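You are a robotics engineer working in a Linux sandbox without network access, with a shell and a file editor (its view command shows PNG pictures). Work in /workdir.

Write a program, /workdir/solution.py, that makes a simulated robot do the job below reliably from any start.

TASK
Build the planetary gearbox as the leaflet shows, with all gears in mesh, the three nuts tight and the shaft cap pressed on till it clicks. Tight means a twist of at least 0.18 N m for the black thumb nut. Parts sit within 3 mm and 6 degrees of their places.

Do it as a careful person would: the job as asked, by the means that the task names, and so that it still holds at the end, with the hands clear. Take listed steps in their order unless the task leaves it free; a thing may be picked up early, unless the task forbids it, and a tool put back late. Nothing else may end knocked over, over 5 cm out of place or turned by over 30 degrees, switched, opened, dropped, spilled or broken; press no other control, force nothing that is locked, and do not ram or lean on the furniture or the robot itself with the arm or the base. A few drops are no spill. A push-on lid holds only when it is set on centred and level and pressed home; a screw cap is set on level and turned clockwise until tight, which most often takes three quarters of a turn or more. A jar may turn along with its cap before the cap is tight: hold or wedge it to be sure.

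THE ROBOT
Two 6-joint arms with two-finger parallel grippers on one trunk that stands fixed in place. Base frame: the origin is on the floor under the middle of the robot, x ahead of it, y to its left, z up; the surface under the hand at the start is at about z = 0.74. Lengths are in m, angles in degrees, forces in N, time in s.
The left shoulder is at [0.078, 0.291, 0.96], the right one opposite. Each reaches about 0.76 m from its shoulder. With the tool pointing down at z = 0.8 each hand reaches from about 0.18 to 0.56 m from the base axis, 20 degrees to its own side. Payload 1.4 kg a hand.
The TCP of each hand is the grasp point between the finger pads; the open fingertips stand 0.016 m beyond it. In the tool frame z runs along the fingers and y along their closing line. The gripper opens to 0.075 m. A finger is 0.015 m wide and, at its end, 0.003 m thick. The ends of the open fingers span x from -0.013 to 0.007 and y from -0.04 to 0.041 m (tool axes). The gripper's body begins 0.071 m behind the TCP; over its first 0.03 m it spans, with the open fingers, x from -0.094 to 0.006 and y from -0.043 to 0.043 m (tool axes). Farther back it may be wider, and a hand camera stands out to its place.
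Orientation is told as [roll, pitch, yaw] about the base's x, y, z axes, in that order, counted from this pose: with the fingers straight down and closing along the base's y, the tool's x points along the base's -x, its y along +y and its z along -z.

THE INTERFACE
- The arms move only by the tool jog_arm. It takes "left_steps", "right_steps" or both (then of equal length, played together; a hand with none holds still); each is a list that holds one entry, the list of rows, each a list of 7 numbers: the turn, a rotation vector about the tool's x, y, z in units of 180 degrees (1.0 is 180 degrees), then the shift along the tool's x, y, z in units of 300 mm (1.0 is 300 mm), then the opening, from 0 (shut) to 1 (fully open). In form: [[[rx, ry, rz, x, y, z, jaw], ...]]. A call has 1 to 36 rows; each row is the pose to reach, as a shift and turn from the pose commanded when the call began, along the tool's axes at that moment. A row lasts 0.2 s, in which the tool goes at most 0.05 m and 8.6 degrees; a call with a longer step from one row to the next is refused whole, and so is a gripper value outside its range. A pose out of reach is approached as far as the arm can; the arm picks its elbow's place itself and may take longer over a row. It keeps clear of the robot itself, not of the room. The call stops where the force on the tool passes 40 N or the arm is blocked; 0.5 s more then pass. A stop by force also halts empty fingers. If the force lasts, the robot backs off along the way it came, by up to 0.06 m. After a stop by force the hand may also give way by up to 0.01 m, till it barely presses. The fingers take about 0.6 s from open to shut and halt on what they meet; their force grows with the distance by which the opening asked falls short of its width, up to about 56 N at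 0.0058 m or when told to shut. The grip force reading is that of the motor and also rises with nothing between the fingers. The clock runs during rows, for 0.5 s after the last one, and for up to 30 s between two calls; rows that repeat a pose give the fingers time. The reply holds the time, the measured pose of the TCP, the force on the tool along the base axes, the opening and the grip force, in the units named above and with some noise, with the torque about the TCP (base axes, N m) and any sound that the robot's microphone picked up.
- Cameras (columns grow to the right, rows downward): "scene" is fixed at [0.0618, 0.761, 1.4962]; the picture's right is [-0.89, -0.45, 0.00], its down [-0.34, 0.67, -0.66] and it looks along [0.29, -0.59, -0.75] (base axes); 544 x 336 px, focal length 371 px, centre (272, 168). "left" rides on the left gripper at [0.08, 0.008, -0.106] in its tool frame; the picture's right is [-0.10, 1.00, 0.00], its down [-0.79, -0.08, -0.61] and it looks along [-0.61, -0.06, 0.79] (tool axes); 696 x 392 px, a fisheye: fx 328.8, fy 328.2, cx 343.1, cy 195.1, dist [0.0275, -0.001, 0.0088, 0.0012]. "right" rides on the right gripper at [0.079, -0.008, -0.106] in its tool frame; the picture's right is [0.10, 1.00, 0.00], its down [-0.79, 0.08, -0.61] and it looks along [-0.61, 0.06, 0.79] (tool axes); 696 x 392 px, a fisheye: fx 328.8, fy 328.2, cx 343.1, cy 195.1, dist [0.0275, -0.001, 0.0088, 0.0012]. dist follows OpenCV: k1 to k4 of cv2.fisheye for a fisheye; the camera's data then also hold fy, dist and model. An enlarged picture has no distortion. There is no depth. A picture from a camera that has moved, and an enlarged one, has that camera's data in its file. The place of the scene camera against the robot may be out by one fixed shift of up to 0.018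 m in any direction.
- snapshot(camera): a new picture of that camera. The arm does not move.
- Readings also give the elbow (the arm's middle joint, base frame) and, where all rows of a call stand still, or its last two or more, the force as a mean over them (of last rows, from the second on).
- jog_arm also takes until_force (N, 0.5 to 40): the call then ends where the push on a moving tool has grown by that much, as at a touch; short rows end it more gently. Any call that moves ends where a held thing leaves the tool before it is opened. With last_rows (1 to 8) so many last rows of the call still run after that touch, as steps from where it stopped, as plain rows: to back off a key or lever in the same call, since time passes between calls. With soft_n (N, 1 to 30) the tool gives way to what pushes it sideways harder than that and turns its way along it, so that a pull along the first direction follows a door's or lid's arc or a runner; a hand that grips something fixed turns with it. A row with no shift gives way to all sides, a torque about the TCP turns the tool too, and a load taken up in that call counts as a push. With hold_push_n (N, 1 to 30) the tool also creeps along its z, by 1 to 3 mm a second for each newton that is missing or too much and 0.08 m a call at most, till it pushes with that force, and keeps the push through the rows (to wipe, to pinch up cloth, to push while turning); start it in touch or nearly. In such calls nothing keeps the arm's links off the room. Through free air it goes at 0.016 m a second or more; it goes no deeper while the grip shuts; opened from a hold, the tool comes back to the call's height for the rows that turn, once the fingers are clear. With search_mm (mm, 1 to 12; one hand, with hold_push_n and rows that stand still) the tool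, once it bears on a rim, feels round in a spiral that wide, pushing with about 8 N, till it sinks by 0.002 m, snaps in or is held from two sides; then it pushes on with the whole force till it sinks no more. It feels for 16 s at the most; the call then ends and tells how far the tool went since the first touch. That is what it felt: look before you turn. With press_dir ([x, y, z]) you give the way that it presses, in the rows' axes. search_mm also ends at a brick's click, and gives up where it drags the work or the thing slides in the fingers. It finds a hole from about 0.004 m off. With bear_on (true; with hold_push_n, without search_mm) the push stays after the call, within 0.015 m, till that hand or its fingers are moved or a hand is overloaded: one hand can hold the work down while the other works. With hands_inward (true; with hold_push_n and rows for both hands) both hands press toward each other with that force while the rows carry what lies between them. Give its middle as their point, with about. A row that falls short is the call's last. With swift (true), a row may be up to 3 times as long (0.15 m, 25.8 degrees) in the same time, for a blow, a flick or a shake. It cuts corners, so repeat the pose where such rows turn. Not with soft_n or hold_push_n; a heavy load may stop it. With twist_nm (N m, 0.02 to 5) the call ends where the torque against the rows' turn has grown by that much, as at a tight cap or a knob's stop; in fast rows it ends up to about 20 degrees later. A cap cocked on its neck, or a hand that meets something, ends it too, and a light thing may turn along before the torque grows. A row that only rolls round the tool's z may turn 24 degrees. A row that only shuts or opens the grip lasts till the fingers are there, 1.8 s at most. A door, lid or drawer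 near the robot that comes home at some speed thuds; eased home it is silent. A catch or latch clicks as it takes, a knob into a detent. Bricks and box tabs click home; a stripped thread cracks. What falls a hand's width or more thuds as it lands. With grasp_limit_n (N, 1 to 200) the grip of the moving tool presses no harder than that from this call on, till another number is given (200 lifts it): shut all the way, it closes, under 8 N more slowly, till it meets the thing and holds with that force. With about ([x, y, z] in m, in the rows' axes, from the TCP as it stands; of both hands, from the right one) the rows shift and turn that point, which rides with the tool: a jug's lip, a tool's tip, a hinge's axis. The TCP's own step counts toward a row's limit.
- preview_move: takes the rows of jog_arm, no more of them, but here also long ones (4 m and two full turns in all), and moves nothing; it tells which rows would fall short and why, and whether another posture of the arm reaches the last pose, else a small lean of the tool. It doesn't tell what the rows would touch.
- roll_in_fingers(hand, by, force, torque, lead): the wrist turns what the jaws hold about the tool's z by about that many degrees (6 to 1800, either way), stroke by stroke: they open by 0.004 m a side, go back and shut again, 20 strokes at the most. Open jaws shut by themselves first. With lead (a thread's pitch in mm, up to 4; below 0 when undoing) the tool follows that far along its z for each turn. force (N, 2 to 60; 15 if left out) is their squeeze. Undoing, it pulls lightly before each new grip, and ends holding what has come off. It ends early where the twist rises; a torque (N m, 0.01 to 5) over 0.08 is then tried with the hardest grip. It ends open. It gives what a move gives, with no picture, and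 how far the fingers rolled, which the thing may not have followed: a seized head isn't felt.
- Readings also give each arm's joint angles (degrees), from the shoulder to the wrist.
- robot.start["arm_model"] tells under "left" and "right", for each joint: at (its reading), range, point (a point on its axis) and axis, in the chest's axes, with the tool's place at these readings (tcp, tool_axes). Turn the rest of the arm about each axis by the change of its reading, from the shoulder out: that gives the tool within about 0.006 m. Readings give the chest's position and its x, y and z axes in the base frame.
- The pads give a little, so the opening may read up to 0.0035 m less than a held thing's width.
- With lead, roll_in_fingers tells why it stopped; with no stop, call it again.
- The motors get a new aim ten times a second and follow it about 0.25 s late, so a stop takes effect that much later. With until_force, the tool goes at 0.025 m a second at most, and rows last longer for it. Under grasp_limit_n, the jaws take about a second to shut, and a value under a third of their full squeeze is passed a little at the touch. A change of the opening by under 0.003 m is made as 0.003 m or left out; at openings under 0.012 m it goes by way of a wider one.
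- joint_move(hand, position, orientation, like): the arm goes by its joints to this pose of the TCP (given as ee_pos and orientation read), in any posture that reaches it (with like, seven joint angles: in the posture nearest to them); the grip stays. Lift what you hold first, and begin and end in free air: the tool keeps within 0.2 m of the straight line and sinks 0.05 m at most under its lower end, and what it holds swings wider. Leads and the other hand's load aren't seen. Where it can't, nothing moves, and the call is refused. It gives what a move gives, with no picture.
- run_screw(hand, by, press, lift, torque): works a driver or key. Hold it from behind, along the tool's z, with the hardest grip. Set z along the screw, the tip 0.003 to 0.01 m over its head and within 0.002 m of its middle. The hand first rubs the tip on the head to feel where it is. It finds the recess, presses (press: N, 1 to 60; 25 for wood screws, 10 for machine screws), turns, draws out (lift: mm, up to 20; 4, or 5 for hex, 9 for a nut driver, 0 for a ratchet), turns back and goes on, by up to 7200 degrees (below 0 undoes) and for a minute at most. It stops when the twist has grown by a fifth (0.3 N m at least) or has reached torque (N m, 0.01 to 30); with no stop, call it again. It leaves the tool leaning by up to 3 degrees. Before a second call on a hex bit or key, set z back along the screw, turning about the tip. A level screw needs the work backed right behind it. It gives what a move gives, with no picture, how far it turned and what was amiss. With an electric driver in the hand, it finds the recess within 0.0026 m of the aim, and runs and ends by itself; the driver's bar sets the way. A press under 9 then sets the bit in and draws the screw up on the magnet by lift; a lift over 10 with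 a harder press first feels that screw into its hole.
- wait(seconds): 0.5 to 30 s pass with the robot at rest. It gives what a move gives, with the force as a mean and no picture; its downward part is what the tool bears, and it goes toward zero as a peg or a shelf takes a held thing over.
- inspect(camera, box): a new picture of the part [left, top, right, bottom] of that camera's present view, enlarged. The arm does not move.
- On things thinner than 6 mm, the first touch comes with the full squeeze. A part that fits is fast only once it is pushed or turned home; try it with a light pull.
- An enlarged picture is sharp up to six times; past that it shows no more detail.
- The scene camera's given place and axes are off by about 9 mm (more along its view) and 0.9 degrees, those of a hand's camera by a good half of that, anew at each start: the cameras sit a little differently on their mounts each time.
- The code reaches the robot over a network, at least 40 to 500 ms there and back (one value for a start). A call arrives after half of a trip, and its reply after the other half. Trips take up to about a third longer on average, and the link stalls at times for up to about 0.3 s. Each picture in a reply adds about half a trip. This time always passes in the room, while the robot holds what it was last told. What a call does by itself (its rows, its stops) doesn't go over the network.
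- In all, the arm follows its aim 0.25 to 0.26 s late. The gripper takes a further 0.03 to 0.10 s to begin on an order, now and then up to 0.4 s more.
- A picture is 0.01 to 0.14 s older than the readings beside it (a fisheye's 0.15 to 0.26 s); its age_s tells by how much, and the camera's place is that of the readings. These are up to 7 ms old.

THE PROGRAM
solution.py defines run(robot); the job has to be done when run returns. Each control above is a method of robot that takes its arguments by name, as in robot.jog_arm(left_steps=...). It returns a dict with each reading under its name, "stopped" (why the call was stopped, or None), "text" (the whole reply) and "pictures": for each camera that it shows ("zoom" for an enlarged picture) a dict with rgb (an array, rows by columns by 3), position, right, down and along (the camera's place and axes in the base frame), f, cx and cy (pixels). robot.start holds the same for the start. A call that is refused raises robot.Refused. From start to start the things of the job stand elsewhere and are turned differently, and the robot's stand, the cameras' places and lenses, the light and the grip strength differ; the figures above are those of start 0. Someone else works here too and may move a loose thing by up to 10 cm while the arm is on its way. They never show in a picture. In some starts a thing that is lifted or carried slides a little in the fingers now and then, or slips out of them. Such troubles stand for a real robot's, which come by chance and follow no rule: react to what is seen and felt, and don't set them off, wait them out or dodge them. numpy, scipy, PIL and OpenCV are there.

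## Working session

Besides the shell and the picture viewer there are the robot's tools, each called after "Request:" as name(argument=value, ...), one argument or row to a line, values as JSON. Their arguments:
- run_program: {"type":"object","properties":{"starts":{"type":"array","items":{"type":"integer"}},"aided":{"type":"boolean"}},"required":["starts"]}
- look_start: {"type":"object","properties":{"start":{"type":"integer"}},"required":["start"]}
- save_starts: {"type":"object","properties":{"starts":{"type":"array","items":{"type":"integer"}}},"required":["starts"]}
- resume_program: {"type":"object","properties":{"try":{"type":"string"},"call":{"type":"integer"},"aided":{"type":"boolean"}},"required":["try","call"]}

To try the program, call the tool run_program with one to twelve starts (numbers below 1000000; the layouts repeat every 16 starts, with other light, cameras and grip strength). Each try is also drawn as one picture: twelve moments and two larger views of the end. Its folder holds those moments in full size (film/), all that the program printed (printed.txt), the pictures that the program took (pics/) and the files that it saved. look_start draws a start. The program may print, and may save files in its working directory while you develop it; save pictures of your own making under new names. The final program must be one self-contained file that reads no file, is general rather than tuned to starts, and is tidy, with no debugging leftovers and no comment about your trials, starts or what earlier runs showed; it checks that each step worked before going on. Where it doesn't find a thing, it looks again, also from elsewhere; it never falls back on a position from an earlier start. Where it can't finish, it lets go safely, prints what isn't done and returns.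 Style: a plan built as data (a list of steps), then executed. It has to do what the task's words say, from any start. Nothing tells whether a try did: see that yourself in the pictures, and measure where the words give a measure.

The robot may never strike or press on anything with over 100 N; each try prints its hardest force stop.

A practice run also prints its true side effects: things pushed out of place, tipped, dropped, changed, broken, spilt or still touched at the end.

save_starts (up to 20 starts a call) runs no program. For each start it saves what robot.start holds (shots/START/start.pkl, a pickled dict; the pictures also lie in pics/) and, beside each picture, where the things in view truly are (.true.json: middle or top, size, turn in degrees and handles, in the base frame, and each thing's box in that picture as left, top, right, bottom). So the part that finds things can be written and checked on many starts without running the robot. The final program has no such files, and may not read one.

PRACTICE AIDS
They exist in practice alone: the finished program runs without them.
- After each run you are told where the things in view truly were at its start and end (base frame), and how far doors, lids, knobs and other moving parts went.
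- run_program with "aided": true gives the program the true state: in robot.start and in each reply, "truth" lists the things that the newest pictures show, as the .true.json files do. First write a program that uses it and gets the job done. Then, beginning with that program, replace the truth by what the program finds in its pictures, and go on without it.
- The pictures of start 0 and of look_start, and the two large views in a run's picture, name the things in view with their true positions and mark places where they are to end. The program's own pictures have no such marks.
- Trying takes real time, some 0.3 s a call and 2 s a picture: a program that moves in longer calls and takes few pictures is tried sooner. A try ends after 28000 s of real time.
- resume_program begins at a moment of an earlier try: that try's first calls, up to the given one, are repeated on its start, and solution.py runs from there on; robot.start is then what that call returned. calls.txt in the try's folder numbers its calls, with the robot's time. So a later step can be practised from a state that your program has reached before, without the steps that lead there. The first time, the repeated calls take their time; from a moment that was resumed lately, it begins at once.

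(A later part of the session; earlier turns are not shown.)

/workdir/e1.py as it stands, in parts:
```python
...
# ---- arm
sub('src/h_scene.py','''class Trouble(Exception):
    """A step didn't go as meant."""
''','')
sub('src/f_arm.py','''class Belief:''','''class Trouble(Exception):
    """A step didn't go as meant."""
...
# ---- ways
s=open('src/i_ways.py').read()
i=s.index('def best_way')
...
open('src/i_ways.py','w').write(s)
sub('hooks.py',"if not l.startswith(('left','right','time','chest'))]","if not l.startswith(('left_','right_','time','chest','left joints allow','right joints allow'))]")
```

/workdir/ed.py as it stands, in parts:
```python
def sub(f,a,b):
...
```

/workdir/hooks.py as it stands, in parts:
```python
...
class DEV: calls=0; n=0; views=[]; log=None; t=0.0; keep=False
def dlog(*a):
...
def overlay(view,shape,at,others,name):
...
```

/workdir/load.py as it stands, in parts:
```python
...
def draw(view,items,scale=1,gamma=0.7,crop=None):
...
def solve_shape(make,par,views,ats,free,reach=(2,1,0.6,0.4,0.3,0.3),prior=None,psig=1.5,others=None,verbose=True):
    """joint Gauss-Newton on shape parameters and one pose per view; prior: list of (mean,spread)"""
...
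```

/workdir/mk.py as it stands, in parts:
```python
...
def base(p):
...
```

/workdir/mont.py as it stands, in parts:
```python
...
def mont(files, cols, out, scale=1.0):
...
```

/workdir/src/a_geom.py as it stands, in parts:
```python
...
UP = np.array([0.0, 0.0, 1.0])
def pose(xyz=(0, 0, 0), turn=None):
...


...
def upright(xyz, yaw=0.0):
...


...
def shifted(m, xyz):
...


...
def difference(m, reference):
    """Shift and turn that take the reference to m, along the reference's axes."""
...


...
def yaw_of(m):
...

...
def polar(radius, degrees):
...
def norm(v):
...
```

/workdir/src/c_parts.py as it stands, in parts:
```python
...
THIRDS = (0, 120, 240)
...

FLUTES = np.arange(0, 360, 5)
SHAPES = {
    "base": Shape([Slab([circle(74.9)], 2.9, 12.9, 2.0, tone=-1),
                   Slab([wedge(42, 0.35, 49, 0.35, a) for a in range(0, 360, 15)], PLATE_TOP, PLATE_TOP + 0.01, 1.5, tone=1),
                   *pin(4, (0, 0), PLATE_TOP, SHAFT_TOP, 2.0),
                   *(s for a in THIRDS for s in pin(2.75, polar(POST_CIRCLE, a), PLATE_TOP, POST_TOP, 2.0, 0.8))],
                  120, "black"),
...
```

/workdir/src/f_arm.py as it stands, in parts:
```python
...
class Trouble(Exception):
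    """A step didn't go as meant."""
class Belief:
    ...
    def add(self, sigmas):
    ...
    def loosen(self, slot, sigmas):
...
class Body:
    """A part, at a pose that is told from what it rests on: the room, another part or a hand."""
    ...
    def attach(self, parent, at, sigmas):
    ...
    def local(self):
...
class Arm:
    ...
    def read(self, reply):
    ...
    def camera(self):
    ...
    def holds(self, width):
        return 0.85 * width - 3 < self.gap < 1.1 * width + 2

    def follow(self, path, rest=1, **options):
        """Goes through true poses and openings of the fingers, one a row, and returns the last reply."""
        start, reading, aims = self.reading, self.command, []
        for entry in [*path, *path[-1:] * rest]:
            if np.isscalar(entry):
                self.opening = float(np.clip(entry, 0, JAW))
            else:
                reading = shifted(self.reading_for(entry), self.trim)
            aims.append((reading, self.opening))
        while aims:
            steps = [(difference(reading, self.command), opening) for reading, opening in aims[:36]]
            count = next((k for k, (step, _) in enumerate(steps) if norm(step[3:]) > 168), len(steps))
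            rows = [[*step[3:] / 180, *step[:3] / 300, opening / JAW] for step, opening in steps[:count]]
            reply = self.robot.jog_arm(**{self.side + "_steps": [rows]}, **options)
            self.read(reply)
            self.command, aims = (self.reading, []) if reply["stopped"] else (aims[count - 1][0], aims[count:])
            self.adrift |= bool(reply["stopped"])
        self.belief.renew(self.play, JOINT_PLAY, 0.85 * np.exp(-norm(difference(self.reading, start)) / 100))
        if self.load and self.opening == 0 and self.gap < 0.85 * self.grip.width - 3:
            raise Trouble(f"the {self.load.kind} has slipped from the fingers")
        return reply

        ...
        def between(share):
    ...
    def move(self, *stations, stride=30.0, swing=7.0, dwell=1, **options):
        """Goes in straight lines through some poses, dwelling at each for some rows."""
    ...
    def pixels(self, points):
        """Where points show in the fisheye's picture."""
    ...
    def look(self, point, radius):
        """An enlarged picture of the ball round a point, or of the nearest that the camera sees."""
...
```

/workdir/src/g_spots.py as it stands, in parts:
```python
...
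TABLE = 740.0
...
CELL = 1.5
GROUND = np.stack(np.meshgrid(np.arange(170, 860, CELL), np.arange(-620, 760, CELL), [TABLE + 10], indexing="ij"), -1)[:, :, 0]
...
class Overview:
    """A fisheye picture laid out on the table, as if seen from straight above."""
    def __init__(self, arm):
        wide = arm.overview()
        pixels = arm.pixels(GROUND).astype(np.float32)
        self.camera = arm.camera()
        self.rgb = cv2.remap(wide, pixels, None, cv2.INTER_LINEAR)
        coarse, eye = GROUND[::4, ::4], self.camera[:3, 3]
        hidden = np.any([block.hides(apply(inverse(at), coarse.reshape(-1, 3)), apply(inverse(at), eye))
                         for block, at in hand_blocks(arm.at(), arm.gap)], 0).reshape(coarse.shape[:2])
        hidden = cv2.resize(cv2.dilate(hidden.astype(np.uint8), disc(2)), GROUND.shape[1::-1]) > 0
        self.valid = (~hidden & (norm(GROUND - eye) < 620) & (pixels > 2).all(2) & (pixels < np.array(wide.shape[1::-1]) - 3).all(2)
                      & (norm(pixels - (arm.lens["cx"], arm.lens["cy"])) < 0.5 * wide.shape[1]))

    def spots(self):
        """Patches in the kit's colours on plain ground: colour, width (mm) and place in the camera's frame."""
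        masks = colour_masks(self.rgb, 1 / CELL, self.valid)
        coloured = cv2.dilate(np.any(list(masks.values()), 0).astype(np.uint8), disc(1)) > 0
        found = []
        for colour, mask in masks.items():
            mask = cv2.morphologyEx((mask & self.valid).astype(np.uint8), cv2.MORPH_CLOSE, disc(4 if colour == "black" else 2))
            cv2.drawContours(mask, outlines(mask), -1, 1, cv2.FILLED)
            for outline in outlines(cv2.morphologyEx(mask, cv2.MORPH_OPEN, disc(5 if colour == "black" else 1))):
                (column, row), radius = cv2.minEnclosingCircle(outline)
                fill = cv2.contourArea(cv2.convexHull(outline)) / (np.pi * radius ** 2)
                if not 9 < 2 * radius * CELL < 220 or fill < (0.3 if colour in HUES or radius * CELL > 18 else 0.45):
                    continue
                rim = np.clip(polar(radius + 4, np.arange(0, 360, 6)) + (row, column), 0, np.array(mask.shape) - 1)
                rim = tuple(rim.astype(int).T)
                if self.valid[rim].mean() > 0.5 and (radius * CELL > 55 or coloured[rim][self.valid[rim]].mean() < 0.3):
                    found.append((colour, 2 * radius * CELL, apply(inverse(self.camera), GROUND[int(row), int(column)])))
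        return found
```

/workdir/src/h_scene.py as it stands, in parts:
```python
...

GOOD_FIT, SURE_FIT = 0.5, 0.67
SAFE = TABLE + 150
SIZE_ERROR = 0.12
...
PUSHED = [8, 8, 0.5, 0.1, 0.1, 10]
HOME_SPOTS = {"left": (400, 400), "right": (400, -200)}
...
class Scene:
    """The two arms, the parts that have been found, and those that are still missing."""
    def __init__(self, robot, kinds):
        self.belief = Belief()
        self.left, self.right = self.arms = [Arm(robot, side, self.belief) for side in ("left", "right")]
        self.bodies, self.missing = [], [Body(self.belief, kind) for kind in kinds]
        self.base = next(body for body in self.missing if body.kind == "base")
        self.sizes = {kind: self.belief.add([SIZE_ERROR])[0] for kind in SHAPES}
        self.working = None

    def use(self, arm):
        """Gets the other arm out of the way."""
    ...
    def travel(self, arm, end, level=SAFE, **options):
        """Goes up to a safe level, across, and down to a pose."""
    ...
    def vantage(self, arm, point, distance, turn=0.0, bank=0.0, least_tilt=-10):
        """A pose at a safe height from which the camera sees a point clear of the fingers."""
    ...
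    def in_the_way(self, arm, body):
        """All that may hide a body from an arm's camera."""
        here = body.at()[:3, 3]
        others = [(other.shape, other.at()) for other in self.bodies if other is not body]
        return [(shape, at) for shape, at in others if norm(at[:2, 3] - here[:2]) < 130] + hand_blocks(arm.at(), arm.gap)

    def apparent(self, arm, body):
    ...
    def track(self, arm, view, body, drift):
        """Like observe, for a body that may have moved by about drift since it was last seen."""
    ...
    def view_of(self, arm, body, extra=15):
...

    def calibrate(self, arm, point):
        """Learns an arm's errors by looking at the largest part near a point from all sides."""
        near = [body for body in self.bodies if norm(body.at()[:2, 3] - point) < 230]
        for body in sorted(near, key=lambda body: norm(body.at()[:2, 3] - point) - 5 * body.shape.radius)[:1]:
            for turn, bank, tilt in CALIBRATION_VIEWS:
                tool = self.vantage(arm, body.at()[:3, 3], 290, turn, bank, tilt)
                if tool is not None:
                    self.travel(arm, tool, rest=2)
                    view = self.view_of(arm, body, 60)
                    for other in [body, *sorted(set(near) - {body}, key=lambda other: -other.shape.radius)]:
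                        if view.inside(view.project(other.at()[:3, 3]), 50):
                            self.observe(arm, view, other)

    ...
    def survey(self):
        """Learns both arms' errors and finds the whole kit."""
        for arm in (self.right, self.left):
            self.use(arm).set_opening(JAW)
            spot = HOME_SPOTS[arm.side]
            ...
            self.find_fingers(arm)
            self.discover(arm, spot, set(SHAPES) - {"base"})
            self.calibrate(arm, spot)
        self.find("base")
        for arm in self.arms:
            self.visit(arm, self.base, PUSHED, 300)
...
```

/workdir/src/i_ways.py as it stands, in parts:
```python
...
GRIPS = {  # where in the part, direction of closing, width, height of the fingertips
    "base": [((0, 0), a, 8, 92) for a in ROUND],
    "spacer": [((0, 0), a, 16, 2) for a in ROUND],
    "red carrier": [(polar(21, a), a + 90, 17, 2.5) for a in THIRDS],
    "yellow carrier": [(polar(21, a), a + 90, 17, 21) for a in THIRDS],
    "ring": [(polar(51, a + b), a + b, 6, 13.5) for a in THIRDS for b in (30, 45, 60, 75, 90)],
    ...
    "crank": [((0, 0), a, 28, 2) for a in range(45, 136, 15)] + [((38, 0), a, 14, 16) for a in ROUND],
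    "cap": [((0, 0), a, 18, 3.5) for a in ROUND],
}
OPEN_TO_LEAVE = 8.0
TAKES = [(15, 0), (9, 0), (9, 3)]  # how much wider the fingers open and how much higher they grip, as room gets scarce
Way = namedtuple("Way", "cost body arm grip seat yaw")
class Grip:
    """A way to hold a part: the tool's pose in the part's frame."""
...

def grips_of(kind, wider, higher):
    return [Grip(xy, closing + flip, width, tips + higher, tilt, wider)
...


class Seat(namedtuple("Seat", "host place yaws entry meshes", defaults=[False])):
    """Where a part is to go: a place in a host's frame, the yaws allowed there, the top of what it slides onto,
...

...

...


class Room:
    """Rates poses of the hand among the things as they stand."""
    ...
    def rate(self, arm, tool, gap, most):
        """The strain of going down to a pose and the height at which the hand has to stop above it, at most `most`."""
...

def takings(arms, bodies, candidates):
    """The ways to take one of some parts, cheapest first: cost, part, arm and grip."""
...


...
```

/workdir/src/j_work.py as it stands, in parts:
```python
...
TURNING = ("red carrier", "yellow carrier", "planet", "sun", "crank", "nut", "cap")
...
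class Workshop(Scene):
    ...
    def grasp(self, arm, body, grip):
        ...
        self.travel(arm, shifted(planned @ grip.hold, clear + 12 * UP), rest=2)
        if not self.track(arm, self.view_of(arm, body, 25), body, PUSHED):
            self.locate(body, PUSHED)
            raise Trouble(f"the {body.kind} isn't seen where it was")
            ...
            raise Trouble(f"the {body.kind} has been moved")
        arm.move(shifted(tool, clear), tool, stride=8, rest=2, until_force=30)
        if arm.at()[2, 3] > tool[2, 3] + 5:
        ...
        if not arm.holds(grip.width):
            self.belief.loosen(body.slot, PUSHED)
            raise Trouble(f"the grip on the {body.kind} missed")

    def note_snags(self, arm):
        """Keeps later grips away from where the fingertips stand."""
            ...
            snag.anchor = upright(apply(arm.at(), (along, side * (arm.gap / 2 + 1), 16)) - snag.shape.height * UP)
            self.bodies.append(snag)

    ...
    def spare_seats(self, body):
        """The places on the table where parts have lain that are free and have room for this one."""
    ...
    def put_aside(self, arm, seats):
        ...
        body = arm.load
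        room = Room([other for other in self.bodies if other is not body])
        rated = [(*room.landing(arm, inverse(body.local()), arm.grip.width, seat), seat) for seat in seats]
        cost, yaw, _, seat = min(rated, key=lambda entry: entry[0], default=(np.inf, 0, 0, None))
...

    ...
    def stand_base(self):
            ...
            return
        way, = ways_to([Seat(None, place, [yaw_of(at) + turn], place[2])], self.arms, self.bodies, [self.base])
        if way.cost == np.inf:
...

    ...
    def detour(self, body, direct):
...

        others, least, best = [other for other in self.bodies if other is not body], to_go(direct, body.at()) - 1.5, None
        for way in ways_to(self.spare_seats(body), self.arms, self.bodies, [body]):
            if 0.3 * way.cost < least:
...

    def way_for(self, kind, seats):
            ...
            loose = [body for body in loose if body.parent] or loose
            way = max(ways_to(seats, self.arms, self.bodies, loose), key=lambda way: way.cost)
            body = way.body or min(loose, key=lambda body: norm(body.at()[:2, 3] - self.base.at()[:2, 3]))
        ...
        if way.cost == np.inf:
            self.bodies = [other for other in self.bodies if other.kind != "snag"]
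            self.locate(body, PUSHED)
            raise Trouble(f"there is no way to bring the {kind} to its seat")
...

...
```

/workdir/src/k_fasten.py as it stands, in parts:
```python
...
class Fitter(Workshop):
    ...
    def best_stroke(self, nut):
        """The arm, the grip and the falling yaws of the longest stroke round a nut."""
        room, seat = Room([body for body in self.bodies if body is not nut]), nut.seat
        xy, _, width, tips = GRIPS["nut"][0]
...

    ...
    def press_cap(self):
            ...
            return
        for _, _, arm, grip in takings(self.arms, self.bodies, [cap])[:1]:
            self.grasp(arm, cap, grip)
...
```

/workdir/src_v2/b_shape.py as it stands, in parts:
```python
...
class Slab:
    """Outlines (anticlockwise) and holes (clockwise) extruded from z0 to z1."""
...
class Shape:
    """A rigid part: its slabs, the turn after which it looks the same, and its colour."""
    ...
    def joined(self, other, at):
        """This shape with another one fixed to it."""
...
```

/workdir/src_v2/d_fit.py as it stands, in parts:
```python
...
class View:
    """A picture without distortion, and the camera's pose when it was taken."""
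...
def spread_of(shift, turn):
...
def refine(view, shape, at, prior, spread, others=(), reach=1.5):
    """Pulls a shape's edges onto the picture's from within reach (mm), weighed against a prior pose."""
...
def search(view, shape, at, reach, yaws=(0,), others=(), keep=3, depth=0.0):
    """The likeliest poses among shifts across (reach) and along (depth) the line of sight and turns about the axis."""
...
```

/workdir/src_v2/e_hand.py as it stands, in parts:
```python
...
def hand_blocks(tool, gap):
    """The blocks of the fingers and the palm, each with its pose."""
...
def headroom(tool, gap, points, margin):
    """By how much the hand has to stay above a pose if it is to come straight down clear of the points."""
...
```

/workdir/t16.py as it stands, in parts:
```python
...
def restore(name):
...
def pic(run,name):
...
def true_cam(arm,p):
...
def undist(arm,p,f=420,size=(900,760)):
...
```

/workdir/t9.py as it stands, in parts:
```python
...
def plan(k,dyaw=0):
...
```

View /workdir/v/m.png

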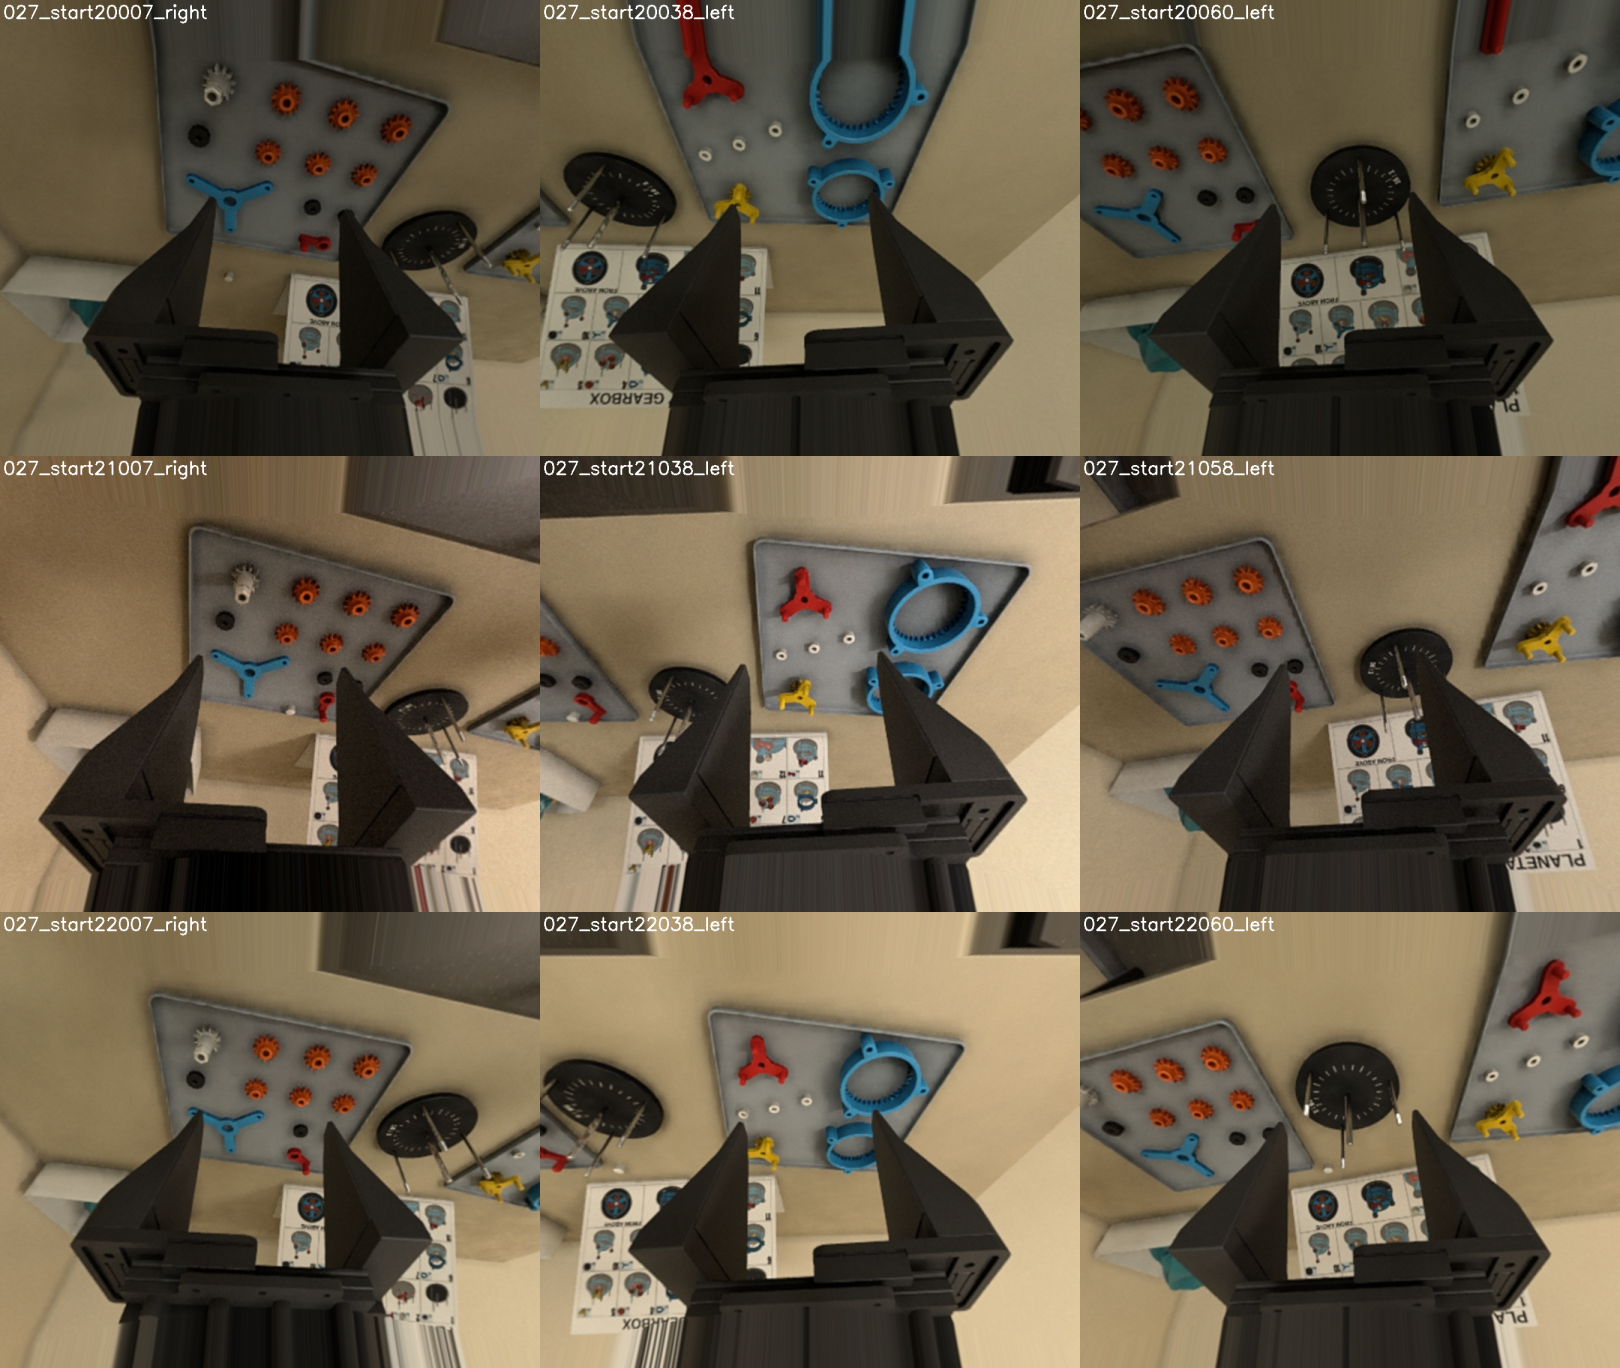

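```bash
cd /workdir && cat > t17.py <<'EOF'
from t16 import *
def rounded(hx,hy,r):
    return np.vstack([polar(r,a+np.linspace(0,90,7))+np.sign(polar(1,a+45))*(hx-r,hy-r) for a in range(0,360,90)])
def make(p): return Shape([Slab([rounded(p['hx'],p['hy'],p['r']),rounded(p['hx']-p['t'],p['hy']-p['t'],max(p['r']-p['t'],1))[::-1]],p['z0'],p['z1'],2.0)],180)
def plan_view(arm,p):
    true_cam(arm,p); rgb=cv2.remap(p['rgb'],arm.pixels(GROUND).astype('f'),None,cv2.INTER_LINEAR,borderMode=cv2.BORDER_REPLICATE)
    H=1e4; rows,cols=GROUND.shape[:2]
    return View(rgb,H/CELL,cols//2,rows//2,pose(GROUND[rows//2,cols//2]+H*UP,np.array([[0,1,0],[1,0,0],[0,0,-1.]])))
if __name__=='__main__':
    par=dict(hx=150,hy=160,r=10,t=4,z0=2,z1=14); S=make(par); views=[];ats=[];oth=[];ims=[]
    for run in ('027_start20','027_start21','027_start22'):
        shop=restore(sorted(glob.glob(f'runs/{run}/state_01*'))[0])
        for fn in sorted(glob.glob(f'runs/{run}/pics/0[0-6]*_[lr]*.json'))[2:4]:
            name=os.path.basename(fn)[:-5]; arm=shop.left if 'left' in name else shop.right; p=pic(run,name)
            t=time.time(); pv=plan_view(arm,p); at=search(pv,S,upright((*HOME_SPOTS[arm.side],TABLE)),160,np.arange(-90,90,1.5),keep=1)[0]
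            at=upright((*at[:2,3],TABLE),yaw_of(at)); v=undist(arm,p); o=hand_blocks(arm.at(),75)
            f=refine(v,S,at,at,spread_of((5,5,1),(.1,.1,1.5)),o,3); print(run,name,at[:3,3],yaw_of(at),f.at[:3,3],yaw_of(f.at),f.score,f.count,time.time()-t)
            views.append(v);ats.append(f.at);oth.append(o)
    par,ats=solve_shape(make,par,views,ats,['hx','hy','r','t','z0','z1'],reach=(3,2,1.5,1,1,1),prior=[(a,spread_of((5,5,1),(.2,.2,1.5))) for a in ats],psig=3,others=oth)
    S=make(par); mont([draw(v,[(S,a)],2)[100:1000,300:1600] for v,a in zip(views[2:],ats[2:])],2,'v/m.png',0.7)
EOF
python t17.py
```

```text
027_start20 007_right [ 431.53 -181.98  740.  ] -4.5 [ 433.97 -181.33  735.44] -3.9553217430645202 0.431500954800569 1555 2.0864663124084473
027_start20 038_left [428.53 387.99 740.  ] -1.5000000000000002 [427.52 386.79 734.56] -1.2098434814089964 0.38844693057257423 1529 1.9425480365753174
027_start21 007_right [ 488.59 -130.93  740.  ] -1.5000000000000002 [ 488.41 -131.81  735.97] -1.5948432059737923 0.5068436215310952 1460 1.9411871433258057
027_start21 038_left [484.08 461.56 740.  ] -6.000000000000002 [483.34 461.44 736.14] -6.8243576187734645 0.5298846892115957 1594 1.9981727600097656
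027_start22 007_right [ 497.6  -177.48  740.  ] 0.0 [ 496.85 -175.9   737.45] -0.08509333642310069 0.5236957451001863 1471 2.0705363750457764
027_start22 038_left [514.11 421.02 740.  ] -7.499999999999999 [513.27 418.12 737.27] -8.046095298445007 0.5511251599954188 1452 2.0042965412139893
hx=149.41(0.71)  hy=159.75(0.76)  r=12.27(0.19)  t=2.53(0.04)  z0=2.76(1.41)  z1=13.54(1.36) | scores [0.58 0.42 0.62 0.58 0.64 0.67]
```

View /workdir/v/m.png

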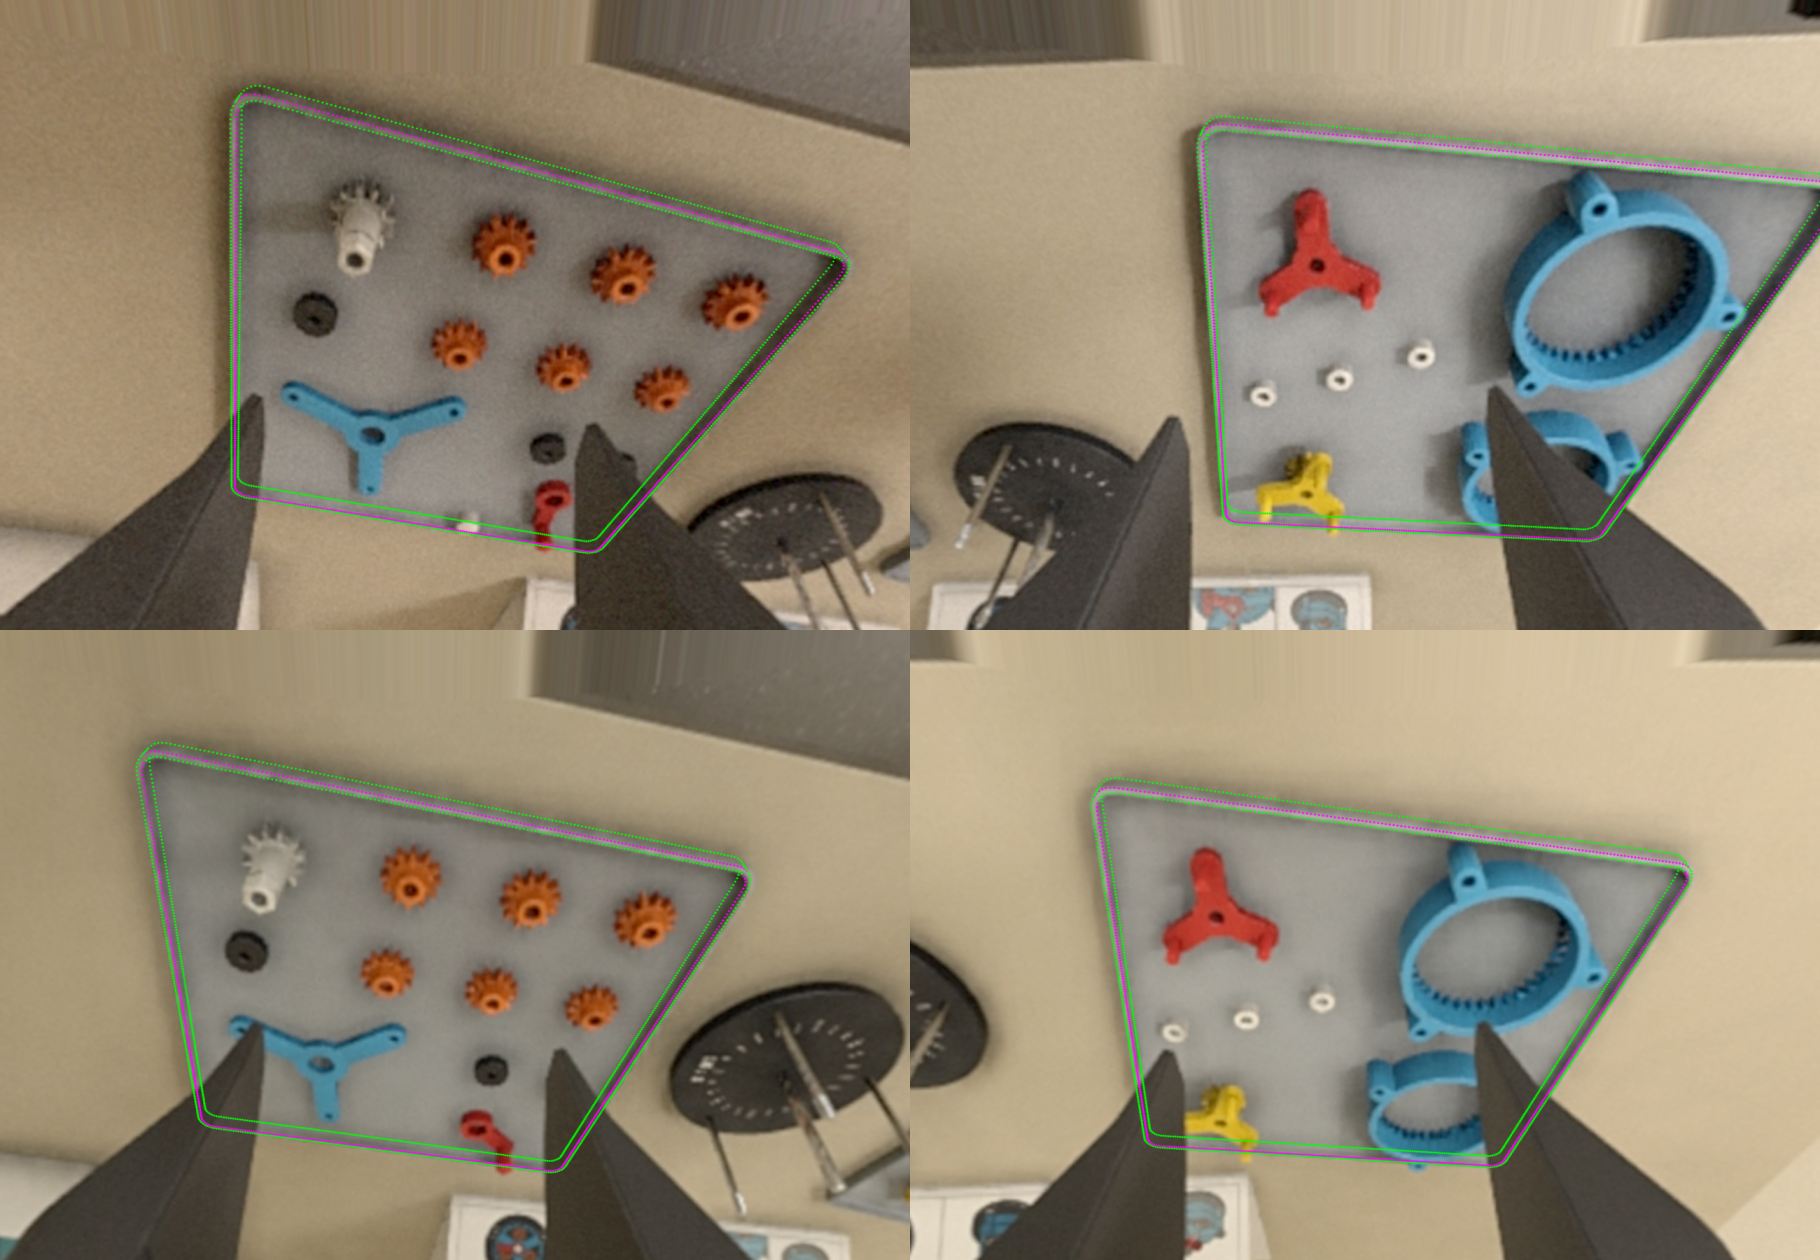

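```bash
cd /workdir && cat > t18.py <<'EOF'
from t17 import *
par=dict(hx=148.5,hy=158.5,r=12,t=2.5,z0=1,z1=12); S=make(par); views=[];ats=[];oth=[]
for run in ('027_start21','027_start22'):
    shop=restore(sorted(glob.glob(f'runs/{run}/state_01*'))[0]); names=[os.path.basename(f)[:-5] for f in sorted(glob.glob(f'runs/{run}/pics/0[0-5]*.json'))][3:]
    parts=[(b.shape,b.at()) for b in shop.bodies]; print([(b.kind,round(b.at()[2,3],1)) for b in shop.bodies if b.kind in('base','ring','bridge','sun')])
    trays={}
    for name in names:
        p=pic(run,name)
        if 'zoom' not in name:
            arm=shop.left if 'left' in name else shop.right
            if arm.side in trays: continue
            at=search(plan_view(arm,p),S,upright((*HOME_SPOTS[arm.side],TABLE)),160,np.arange(-20,20,1.5),keep=1)[0]; at=upright((*at[:2,3],TABLE),yaw_of(at))
            v=undist(arm,p); o=hand_blocks(arm.at(),75)+parts; at=refine(v,S,at,at,spread_of((5,5,.3),(.1,.1,1.5)),o,3).at; trays[arm.side]=at
            views.append(v);ats.append(at);oth.append(o)
        elif trays and p['f']<2000:
            pass
    # zooms: camera of a zoom is turned against the fisheye's?
    print(pic(run,[n for n in names if 'zoom' in n][3]).keys())
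par,ats=solve_shape(make,par,views,ats,['hx','hy','r','t','z0','z1'],reach=(3,2,1.5,1,1,1),prior=[(a,spread_of((5,5,.3),(.1,.1,1.5))) for a in ats],psig=3,others=oth)
print([a[:3,3] for a in ats])
EOF
python t18.py; ls runs/031_start16/pics | head -30 | tr '\n' ' '
```

```text
[('bridge', np.float64(742.2)), ('sun', np.float64(743.2)), ('ring', np.float64(742.7)), ('base', np.float64(739.9)), ('ring', np.float64(742.7))]
dict_keys(['position', 'right', 'down', 'along', 'f', 'cx', 'cy', 'age_s', 'rgb'])
[('bridge', np.float64(741.8)), ('sun', np.float64(742.8)), ('ring', np.float64(743.2)), ('ring', np.float64(742.7)), ('base', np.float64(739.9))]
dict_keys(['position', 'right', 'down', 'along', 'f', 'cx', 'cy', 'age_s', 'rgb'])
hx=148.63(0.77)  hy=158.50(0.82)  r=13.00(0.22)  t=2.45(0.04)  z0=1.51(1.56)  z1=12.02(1.50) | scores [0.63 0.44 0.64 0.68]
[array([ 487.59, -132.66,  739.8 ]), array([482.78, 448.08, 739.35]), array([ 496.99, -177.18,  739.35]), array([512.27, 418.18, 741.02])]
387_zoom.json 387_zoom.png 389_zoom.json 389_zoom.png 394_zoom.json 394_zoom.png 396_zoom.json 396_zoom.png 398_zoom.json 398_zoom.png 400_zoom.json 400_zoom.png 402_zoom.json 402_zoom.png 407_zoom.json 407_zoom.png 410_zoom.json 410_zoom.png 416_zoom.json 416_zoom.png 419_zoom.json 419_zoom.png 425_zoom.json 425_zoom.png 427_zoom.json 427_zoom.png 433_zoom.json 433_zoom.png 439_zoom.json 439_zoom.png 
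```

```bash
cd /workdir && cp -r src src_v3 && python - <<'EOF'
from ed import *
sub('src/c_parts.py','''FLUTES = np''','''def rounded(half_x, half_y, radius):
    return np.vstack([polar(radius, a + np.linspace(0, 90, 7)) + np.sign(polar(1, a + 45)) * (half_x - radius, half_y - radius)
                      for a in range(0, 360, 90)])


FLUTES = np''')
sub('src/c_parts.py','''    "snag":''','''    "tray": Shape([Slab([rounded(149, 159, 13), rounded(146, 156, 10)[::-1]], 1, 12.5, 2.0)], 180),
    "snag":''')
sub('src/f_arm.py','return 0.85 * width - 3 < self.gap < 1.1 * width + 2','return width - 3.5 < self.gap < width + 1')
sub('src/f_arm.py','self.gap < 0.85 * self.grip.width - 3:','self.gap < self.grip.width - 4:')
sub('src/g_spots.py','cv2.remap(wide, pixels, None, cv2.INTER_LINEAR)','cv2.remap(wide, pixels, None, cv2.INTER_LINEAR, borderMode=cv2.BORDER_REPLICATE)')
sub('src/g_spots.py','''    def spots(self):''','''    def plan(self):
        """The same as a view from very far above."""
        height, (row, column) = 1e4, np.array(GROUND.shape[:2]) // 2
        return View(self.rgb, height / CELL, column, row, pose(GROUND[row, column] + height * UP, [[0, 1, 0], [1, 0, 0], [0, 0, -1]]))

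    def spots(self):''')
f='src/h_scene.py'
sub(f,'''        self.working = None
''','''        self.trays, self.snags, self.working = [], [], None

    def things(self, but=None):
        """All that may be in a hand's way."""
        return [thing for thing in (*self.bodies, *self.trays, *self.snags) if thing is not but]
''')
sub(f,'''        here = body.at()[:3, 3]
        others = [(other.shape, other.at()) for other in self.bodies if other is not body]
        return [(shape, at) for shape, at in others if norm(at[:2, 3] - here[:2]) < 130] + hand_blocks(arm.at(), arm.gap)
''','''        here = body.at()[:2, 3]
        others = [(other.shape, other.at()) for other in (*self.bodies, *self.trays) if other is not body]
        return [(shape, at) for shape, at in others if norm(at[:2, 3] - here) < shape.radius + body.shape.radius + 60] \\
            + hand_blocks(arm.at(), arm.gap)
''')
sub(f,'''    def calibrate(self''','''    def find_tray(self, arm, spot):
        """Looks for the rim of a tray round a spot."""
        self.travel(arm, self.vantage(arm, np.r_[spot, TABLE], 400), rest=2)
        tray = Body(self.belief, "tray")
        guesses = search(Overview(arm).plan(), tray.shape, upright((*spot, TABLE)), 160, np.arange(-90, 90, 1.5))
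        view = arm.look(guesses[0][:3, 3], tray.shape.radius)
        fit = max((self.fit_tray(arm, view, tray, upright((*at[:2, 3], TABLE), yaw_of(at))) for at in guesses), key=lambda fit: fit.score)
        if fit.score > TRAY_FIT:
            tray.anchor = fit.at
            self.trays.append(tray)

    def fit_tray(self, arm, view, tray, at):
        tray.anchor, view.camera = at, arm.camera()
        return refine(view, tray.shape, at, at, spread_of((4, 4, 0.5), (0.05, 0.05, 0.7)), self.in_the_way(arm, tray), reach=3)

    def follow_trays(self, arm, view):
        """Corrects the places of the trays whose rims show in a close view."""
        for tray in self.trays:
            fit = self.fit_tray(arm, view, tray, tray.at())
            if fit.score > TRAY_FIT:
                tray.anchor = fit.at

    def calibrate(self''')
sub(f,'GOOD_FIT, SURE_FIT = 0.5, 0.67','TRAY_FIT, GOOD_FIT, SURE_FIT = 0.3, 0.5, 0.67')
sub(f,'''            self.calibrate(arm, spot)
''','''            self.calibrate(arm, spot)
            self.find_tray(arm, spot)
''')
f='src/i_ways.py'
sub(f,'''"cap": [((0, 0), a, 18, 3.5)''','''"cap": [((0, 0), a, 19, 3.5)''')
between(f,'TAKES = [','Way = ','''Take = namedtuple("Take", "cost wider higher aside")  # the fingers open less, grip higher and aside as room gets scarce
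TAKES = [Take(0, 15, 0, 0), Take(1.5, 9, 0, 0), Take(2.5, 9, 3, 0), Take(3, 9, 2, 3), Take(3, 9, 2, -3)]
''')
between(f,'def grips_of','class Seat','''def grips_of(kind, take):
    return [Grip(xy + polar(take.aside, closing + 90), closing + flip, width, tips + take.higher, tilt, take.wider)
            for tilt in TILTS for xy, closing, width, tips in GRIPS[kind] for flip in (0, 180)]


''')
s=open(f).read(); i=s.index('def takings')
s=s[:i]+'''def takings(arms, things, candidates, take):
    """The ways to take one of some parts, cheapest first: cost, part, arm and grip."""
    room, found = Room(things), []
    for body, arm in itertools.product(candidates, arms):
        at = body.at()
        for grip in grips_of(body.kind, take) if norm(at[:2, 3] - arm.shoulder[:2]) < 720 else ():
            cost = take.cost + ((grip.tilt - 10) / 12) ** 2 + room.rate(arm, at @ grip.hold, grip.opening, 1.0)[0]
            found += [(cost, body, arm, grip)] if cost < np.inf else []
    return sorted(found, key=lambda taking: taking[0])


def ways_to(seats, arms, things, candidates):
    """For each seat, the cheapest way to bring one of some parts there; where there is none, its cost is endless."""
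    room = Room([thing for thing in things if thing not in candidates])
    ways = [Way(np.inf, None, None, None, seat, None) for seat in seats]
    for take in TAKES:
        for cost, body, arm, grip in takings(arms, things, candidates, take) if any(take.cost < way.cost for way in ways) else ():
            for k, way in enumerate(ways):
                if cost < way.cost:
                    landing, yaw, _ = room.landing(arm, grip.hold, grip.width, way.seat)
                    if cost + landing < way.cost:
                        ways[k] = Way(cost + landing, body, arm, grip, way.seat, yaw)
    return ways
'''
open(f,'w').write(s)
f='src/j_work.py'
sub(f,'''        if not self.track(arm, self.view_of(arm, body, 25), body, PUSHED):
''','''        view = self.view_of(arm, body, 25)
        if not self.track(arm, view, body, PUSHED):
''')
sub(f,'''        arm.move(shifted(tool, clear), tool, stride=8''','''        self.follow_trays(arm, view)
        if self.trays and headroom(tool, grip.opening, Room(self.trays).points, 0.5) > 1:
            raise Trouble(f"the tray's rim is too near the {body.kind} for this grip")
        arm.move(shifted(tool, clear), tool, stride=8''')
sub(f,'''            self.belief.loosen(body.slot, PUSHED)
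            raise Trouble(f"the grip on the {body.kind} missed")''','''            self.belief.loosen(body.slot, PUSHED)
            if arm.gap > grip.width:
                self.note_snags(arm)
            raise Trouble(f"the grip on the {body.kind} missed")''')
sub(f,'self.bodies.append(snag)','self.snags.append(snag)')
sub(f,'''        room = Room([other for other in self.bodies if other is not body])
        rated = [(*room.landing''','''        room = Room(self.things(but=body))
        rated = [(*room.landing''')
sub(f,'''        room = Room([other for other in self.bodies if other is not body])
        cost, yaw, above = room.landing(''','''        cost, yaw, above = Room(self.things(but=body)).landing(''')
sub(f,'place[2])], self.arms, self.bodies, [self.base])','place[2])], self.arms, self.things(), [self.base])')
sub(f,'others, least, best = [other for other in self.bodies if other is not body], to_go','others, least, best = self.things(but=body), to_go')
sub(f,'ways_to(self.spare_seats(body), self.arms, self.bodies, [body])','ways_to(self.spare_seats(body), self.arms, self.things(), [body])')
sub(f,'ways_to(seats, self.arms, self.bodies, loose)','ways_to(seats, self.arms, self.things(), loose)')
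sub(f,'''            self.bodies = [other for other in self.bodies if other.kind != "snag"]
''','''            self.snags.clear()
''')
f='src/k_fasten.py'
sub(f,'Room([body for body in self.bodies if body is not nut])','Room(self.things(but=nut))')
sub(f,'takings(self.arms, self.bodies, [cap])','takings(self.arms, self.bodies, [cap], TAKES[0])')
s=open('hooks.py').read()
s+='''
_ft=Scene.fit_tray
def ft(self,arm,view,tray,at):
    fit=_ft(self,arm,view,tray,at)
    if fit.count>=20:
        DEV.n+=1; dlog(f'fit {DEV.n}',arm.side[0],'tray',f'score {fit.score:.2f} n {fit.count} d',difference(fit.at,at),'at',fit.at[:3,3],f'yaw {yaw_of(fit.at):.1f}')
        overlay(view,tray.shape,fit.at,self.in_the_way(arm,tray),f'{DEV.n:04d} c{DEV.calls} tray {fit.score:.2f}')
    return fit
Scene.fit_tray=ft
'''
open('hooks.py','w').write(s)
EOF
cat > f1.py <<'EOF'
def fix(shop):
    shop.__class__=Fitter
    shop.trays=[]; shop.snags=[]
    shop.sizes={k:shop.belief.add([SIZE_ERROR])[0] for k in SHAPES}
    for a in shop.arms: a.command=a.reading
    for b in list(shop.seated):
        if b.kind not in TURNING:
            p=b.local()[:3,3]; z={'spacer':14,'ring':24 if p[2]<40 else 52,'bridge':80}[b.kind]
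            xy=min((polar(62,a) for a in THIRDS),key=lambda q:norm(q-p[:2])) if b.kind=='spacer' else (0,0)
            shop.base.shape=shop.base.shape.joined(b.shape,upright((*xy,z))); shop.bodies.remove(b)
    for b in [b for b in shop.bodies if b.kind=='nut']: b.attach(None,shifted(b.at(),UP*(744-b.at()[2,3])),[3,3,1,.2,.2,5])
    shop.vacant=[(upright((x,y,744)),17.2) for x in (337,405) for y in (-12,-80,-148)]+[(upright((505,-170,744),8),71),(upright((341,321,744),8),39),(upright((360,480,744),8),71)]; shop.k=23
    for a in shop.arms: a.trim=np.zeros(3); a.heard=[]; a.grip=None; a.adrift=False
    for b in shop.bodies+shop.seated: b.met=True; b.seat=None; b.wound=0.0
    for a in shop.arms: shop.find_tray(shop.use(a),HOME_SPOTS[a.side])
EOF
python build.py hooks.py m_dev.py
```

```text
(no output)
```

Request:
resume_program(
  try="014_start16",
  call=337,
)

```text
start 16: the program ran to its end; ended at 768 s after 82 calls; force stops 0; side effects: none; picture: runs/032_start16/film.png
truly, at the start (base frame, m): gearbox base middle [0.459, 0.153, 0.795], turned -80.0 degrees; red planet carrier middle [0.341, 0.321, 0.758], turned -81.0 degrees; yellow planet carrier middle [0.511, 0.327, 0.767], turned -106.0 degrees; ring gear middle [0.36, 0.48, 0.758], turned -119.0 degrees; planet gear middle [0.337, -0.01, 0.753], turned -90.0 degrees; planet gear middle [0.337, -0.078, 0.753], turned -73.0 degrees; planet gear middle [0.337, -0.146, 0.753], turned -56.0 degrees; ring gear middle [0.509, 0.492, 0.758], turned -91.0 degrees; planet gear middle [0.405, -0.014, 0.753], turned -81.0 degrees; planet gear middle [0.405, -0.082, 0.753], turned -64.0 degrees; planet gear middle [0.405, -0.15, 0.753], turned -47.0 degrees; sun gear middle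 [0.34, -0.22, 0.767], turned -90.0 degrees; gearbox bridge middle [0.512, -0.185, 0.748], turned -82.0 degrees; crank handle middle [0.551, -0.074, 0.76], turned -148.0 degrees; white spacer middle [0.404, 0.389, 0.749], turned -91.0 degrees; white spacer middle [0.425, 0.341, 0.749], turned -91.0 degrees
truly, at the end (base frame, m): gearbox base middle [0.381, 0.15, 0.795], turned -80.0 degrees; yellow planet carrier middle [0.376, 0.155, 0.787], turned -135.0 degrees; ring gear middle [0.376, 0.156, 0.778], turned 40.0 degrees; planet gear middle [0.411, 0.156, 0.773], turned 7.0 degrees; planet gear middle [0.41, 0.158, 0.801], turned 28.0 degrees; ring gear middle [0.379, 0.142, 0.806], turned 160.0 degrees; planet gear middle [0.372, 0.121, 0.773], turned 68.0 degrees; planet gear middle [0.36, 0.171, 0.802], turned -31.0 degrees; planet gear middle [0.373, 0.121, 0.801], turned 90.0 degrees; sun gear middle [0.381, 0.15, 0.815], turned -119.0 degrees; gearbox bridge middle [0.397, 0.152, 0.824], turned -80.0 degrees; crank handle middle [0.373, 0.135, 0.844], turned -118.0 degrees; white spacer middle [0.342, 0.197, 0.759], turned -64.0 degrees; black thumb nut middle [0.48, -0.005, 0.751], turned -90.0 degrees; black thumb nut middle [0.475, -0.063, 0.751], turned -90.0 degrees; black thumb nut middle [0.403, -0.237, 0.751], turned -90.0 degrees
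366 the cap on the shaft : the fingers met something beside the cap
371 the cap on the shaft : there is no way to bring the cap to its seat
steps done 26 of 26 cpu 45
```

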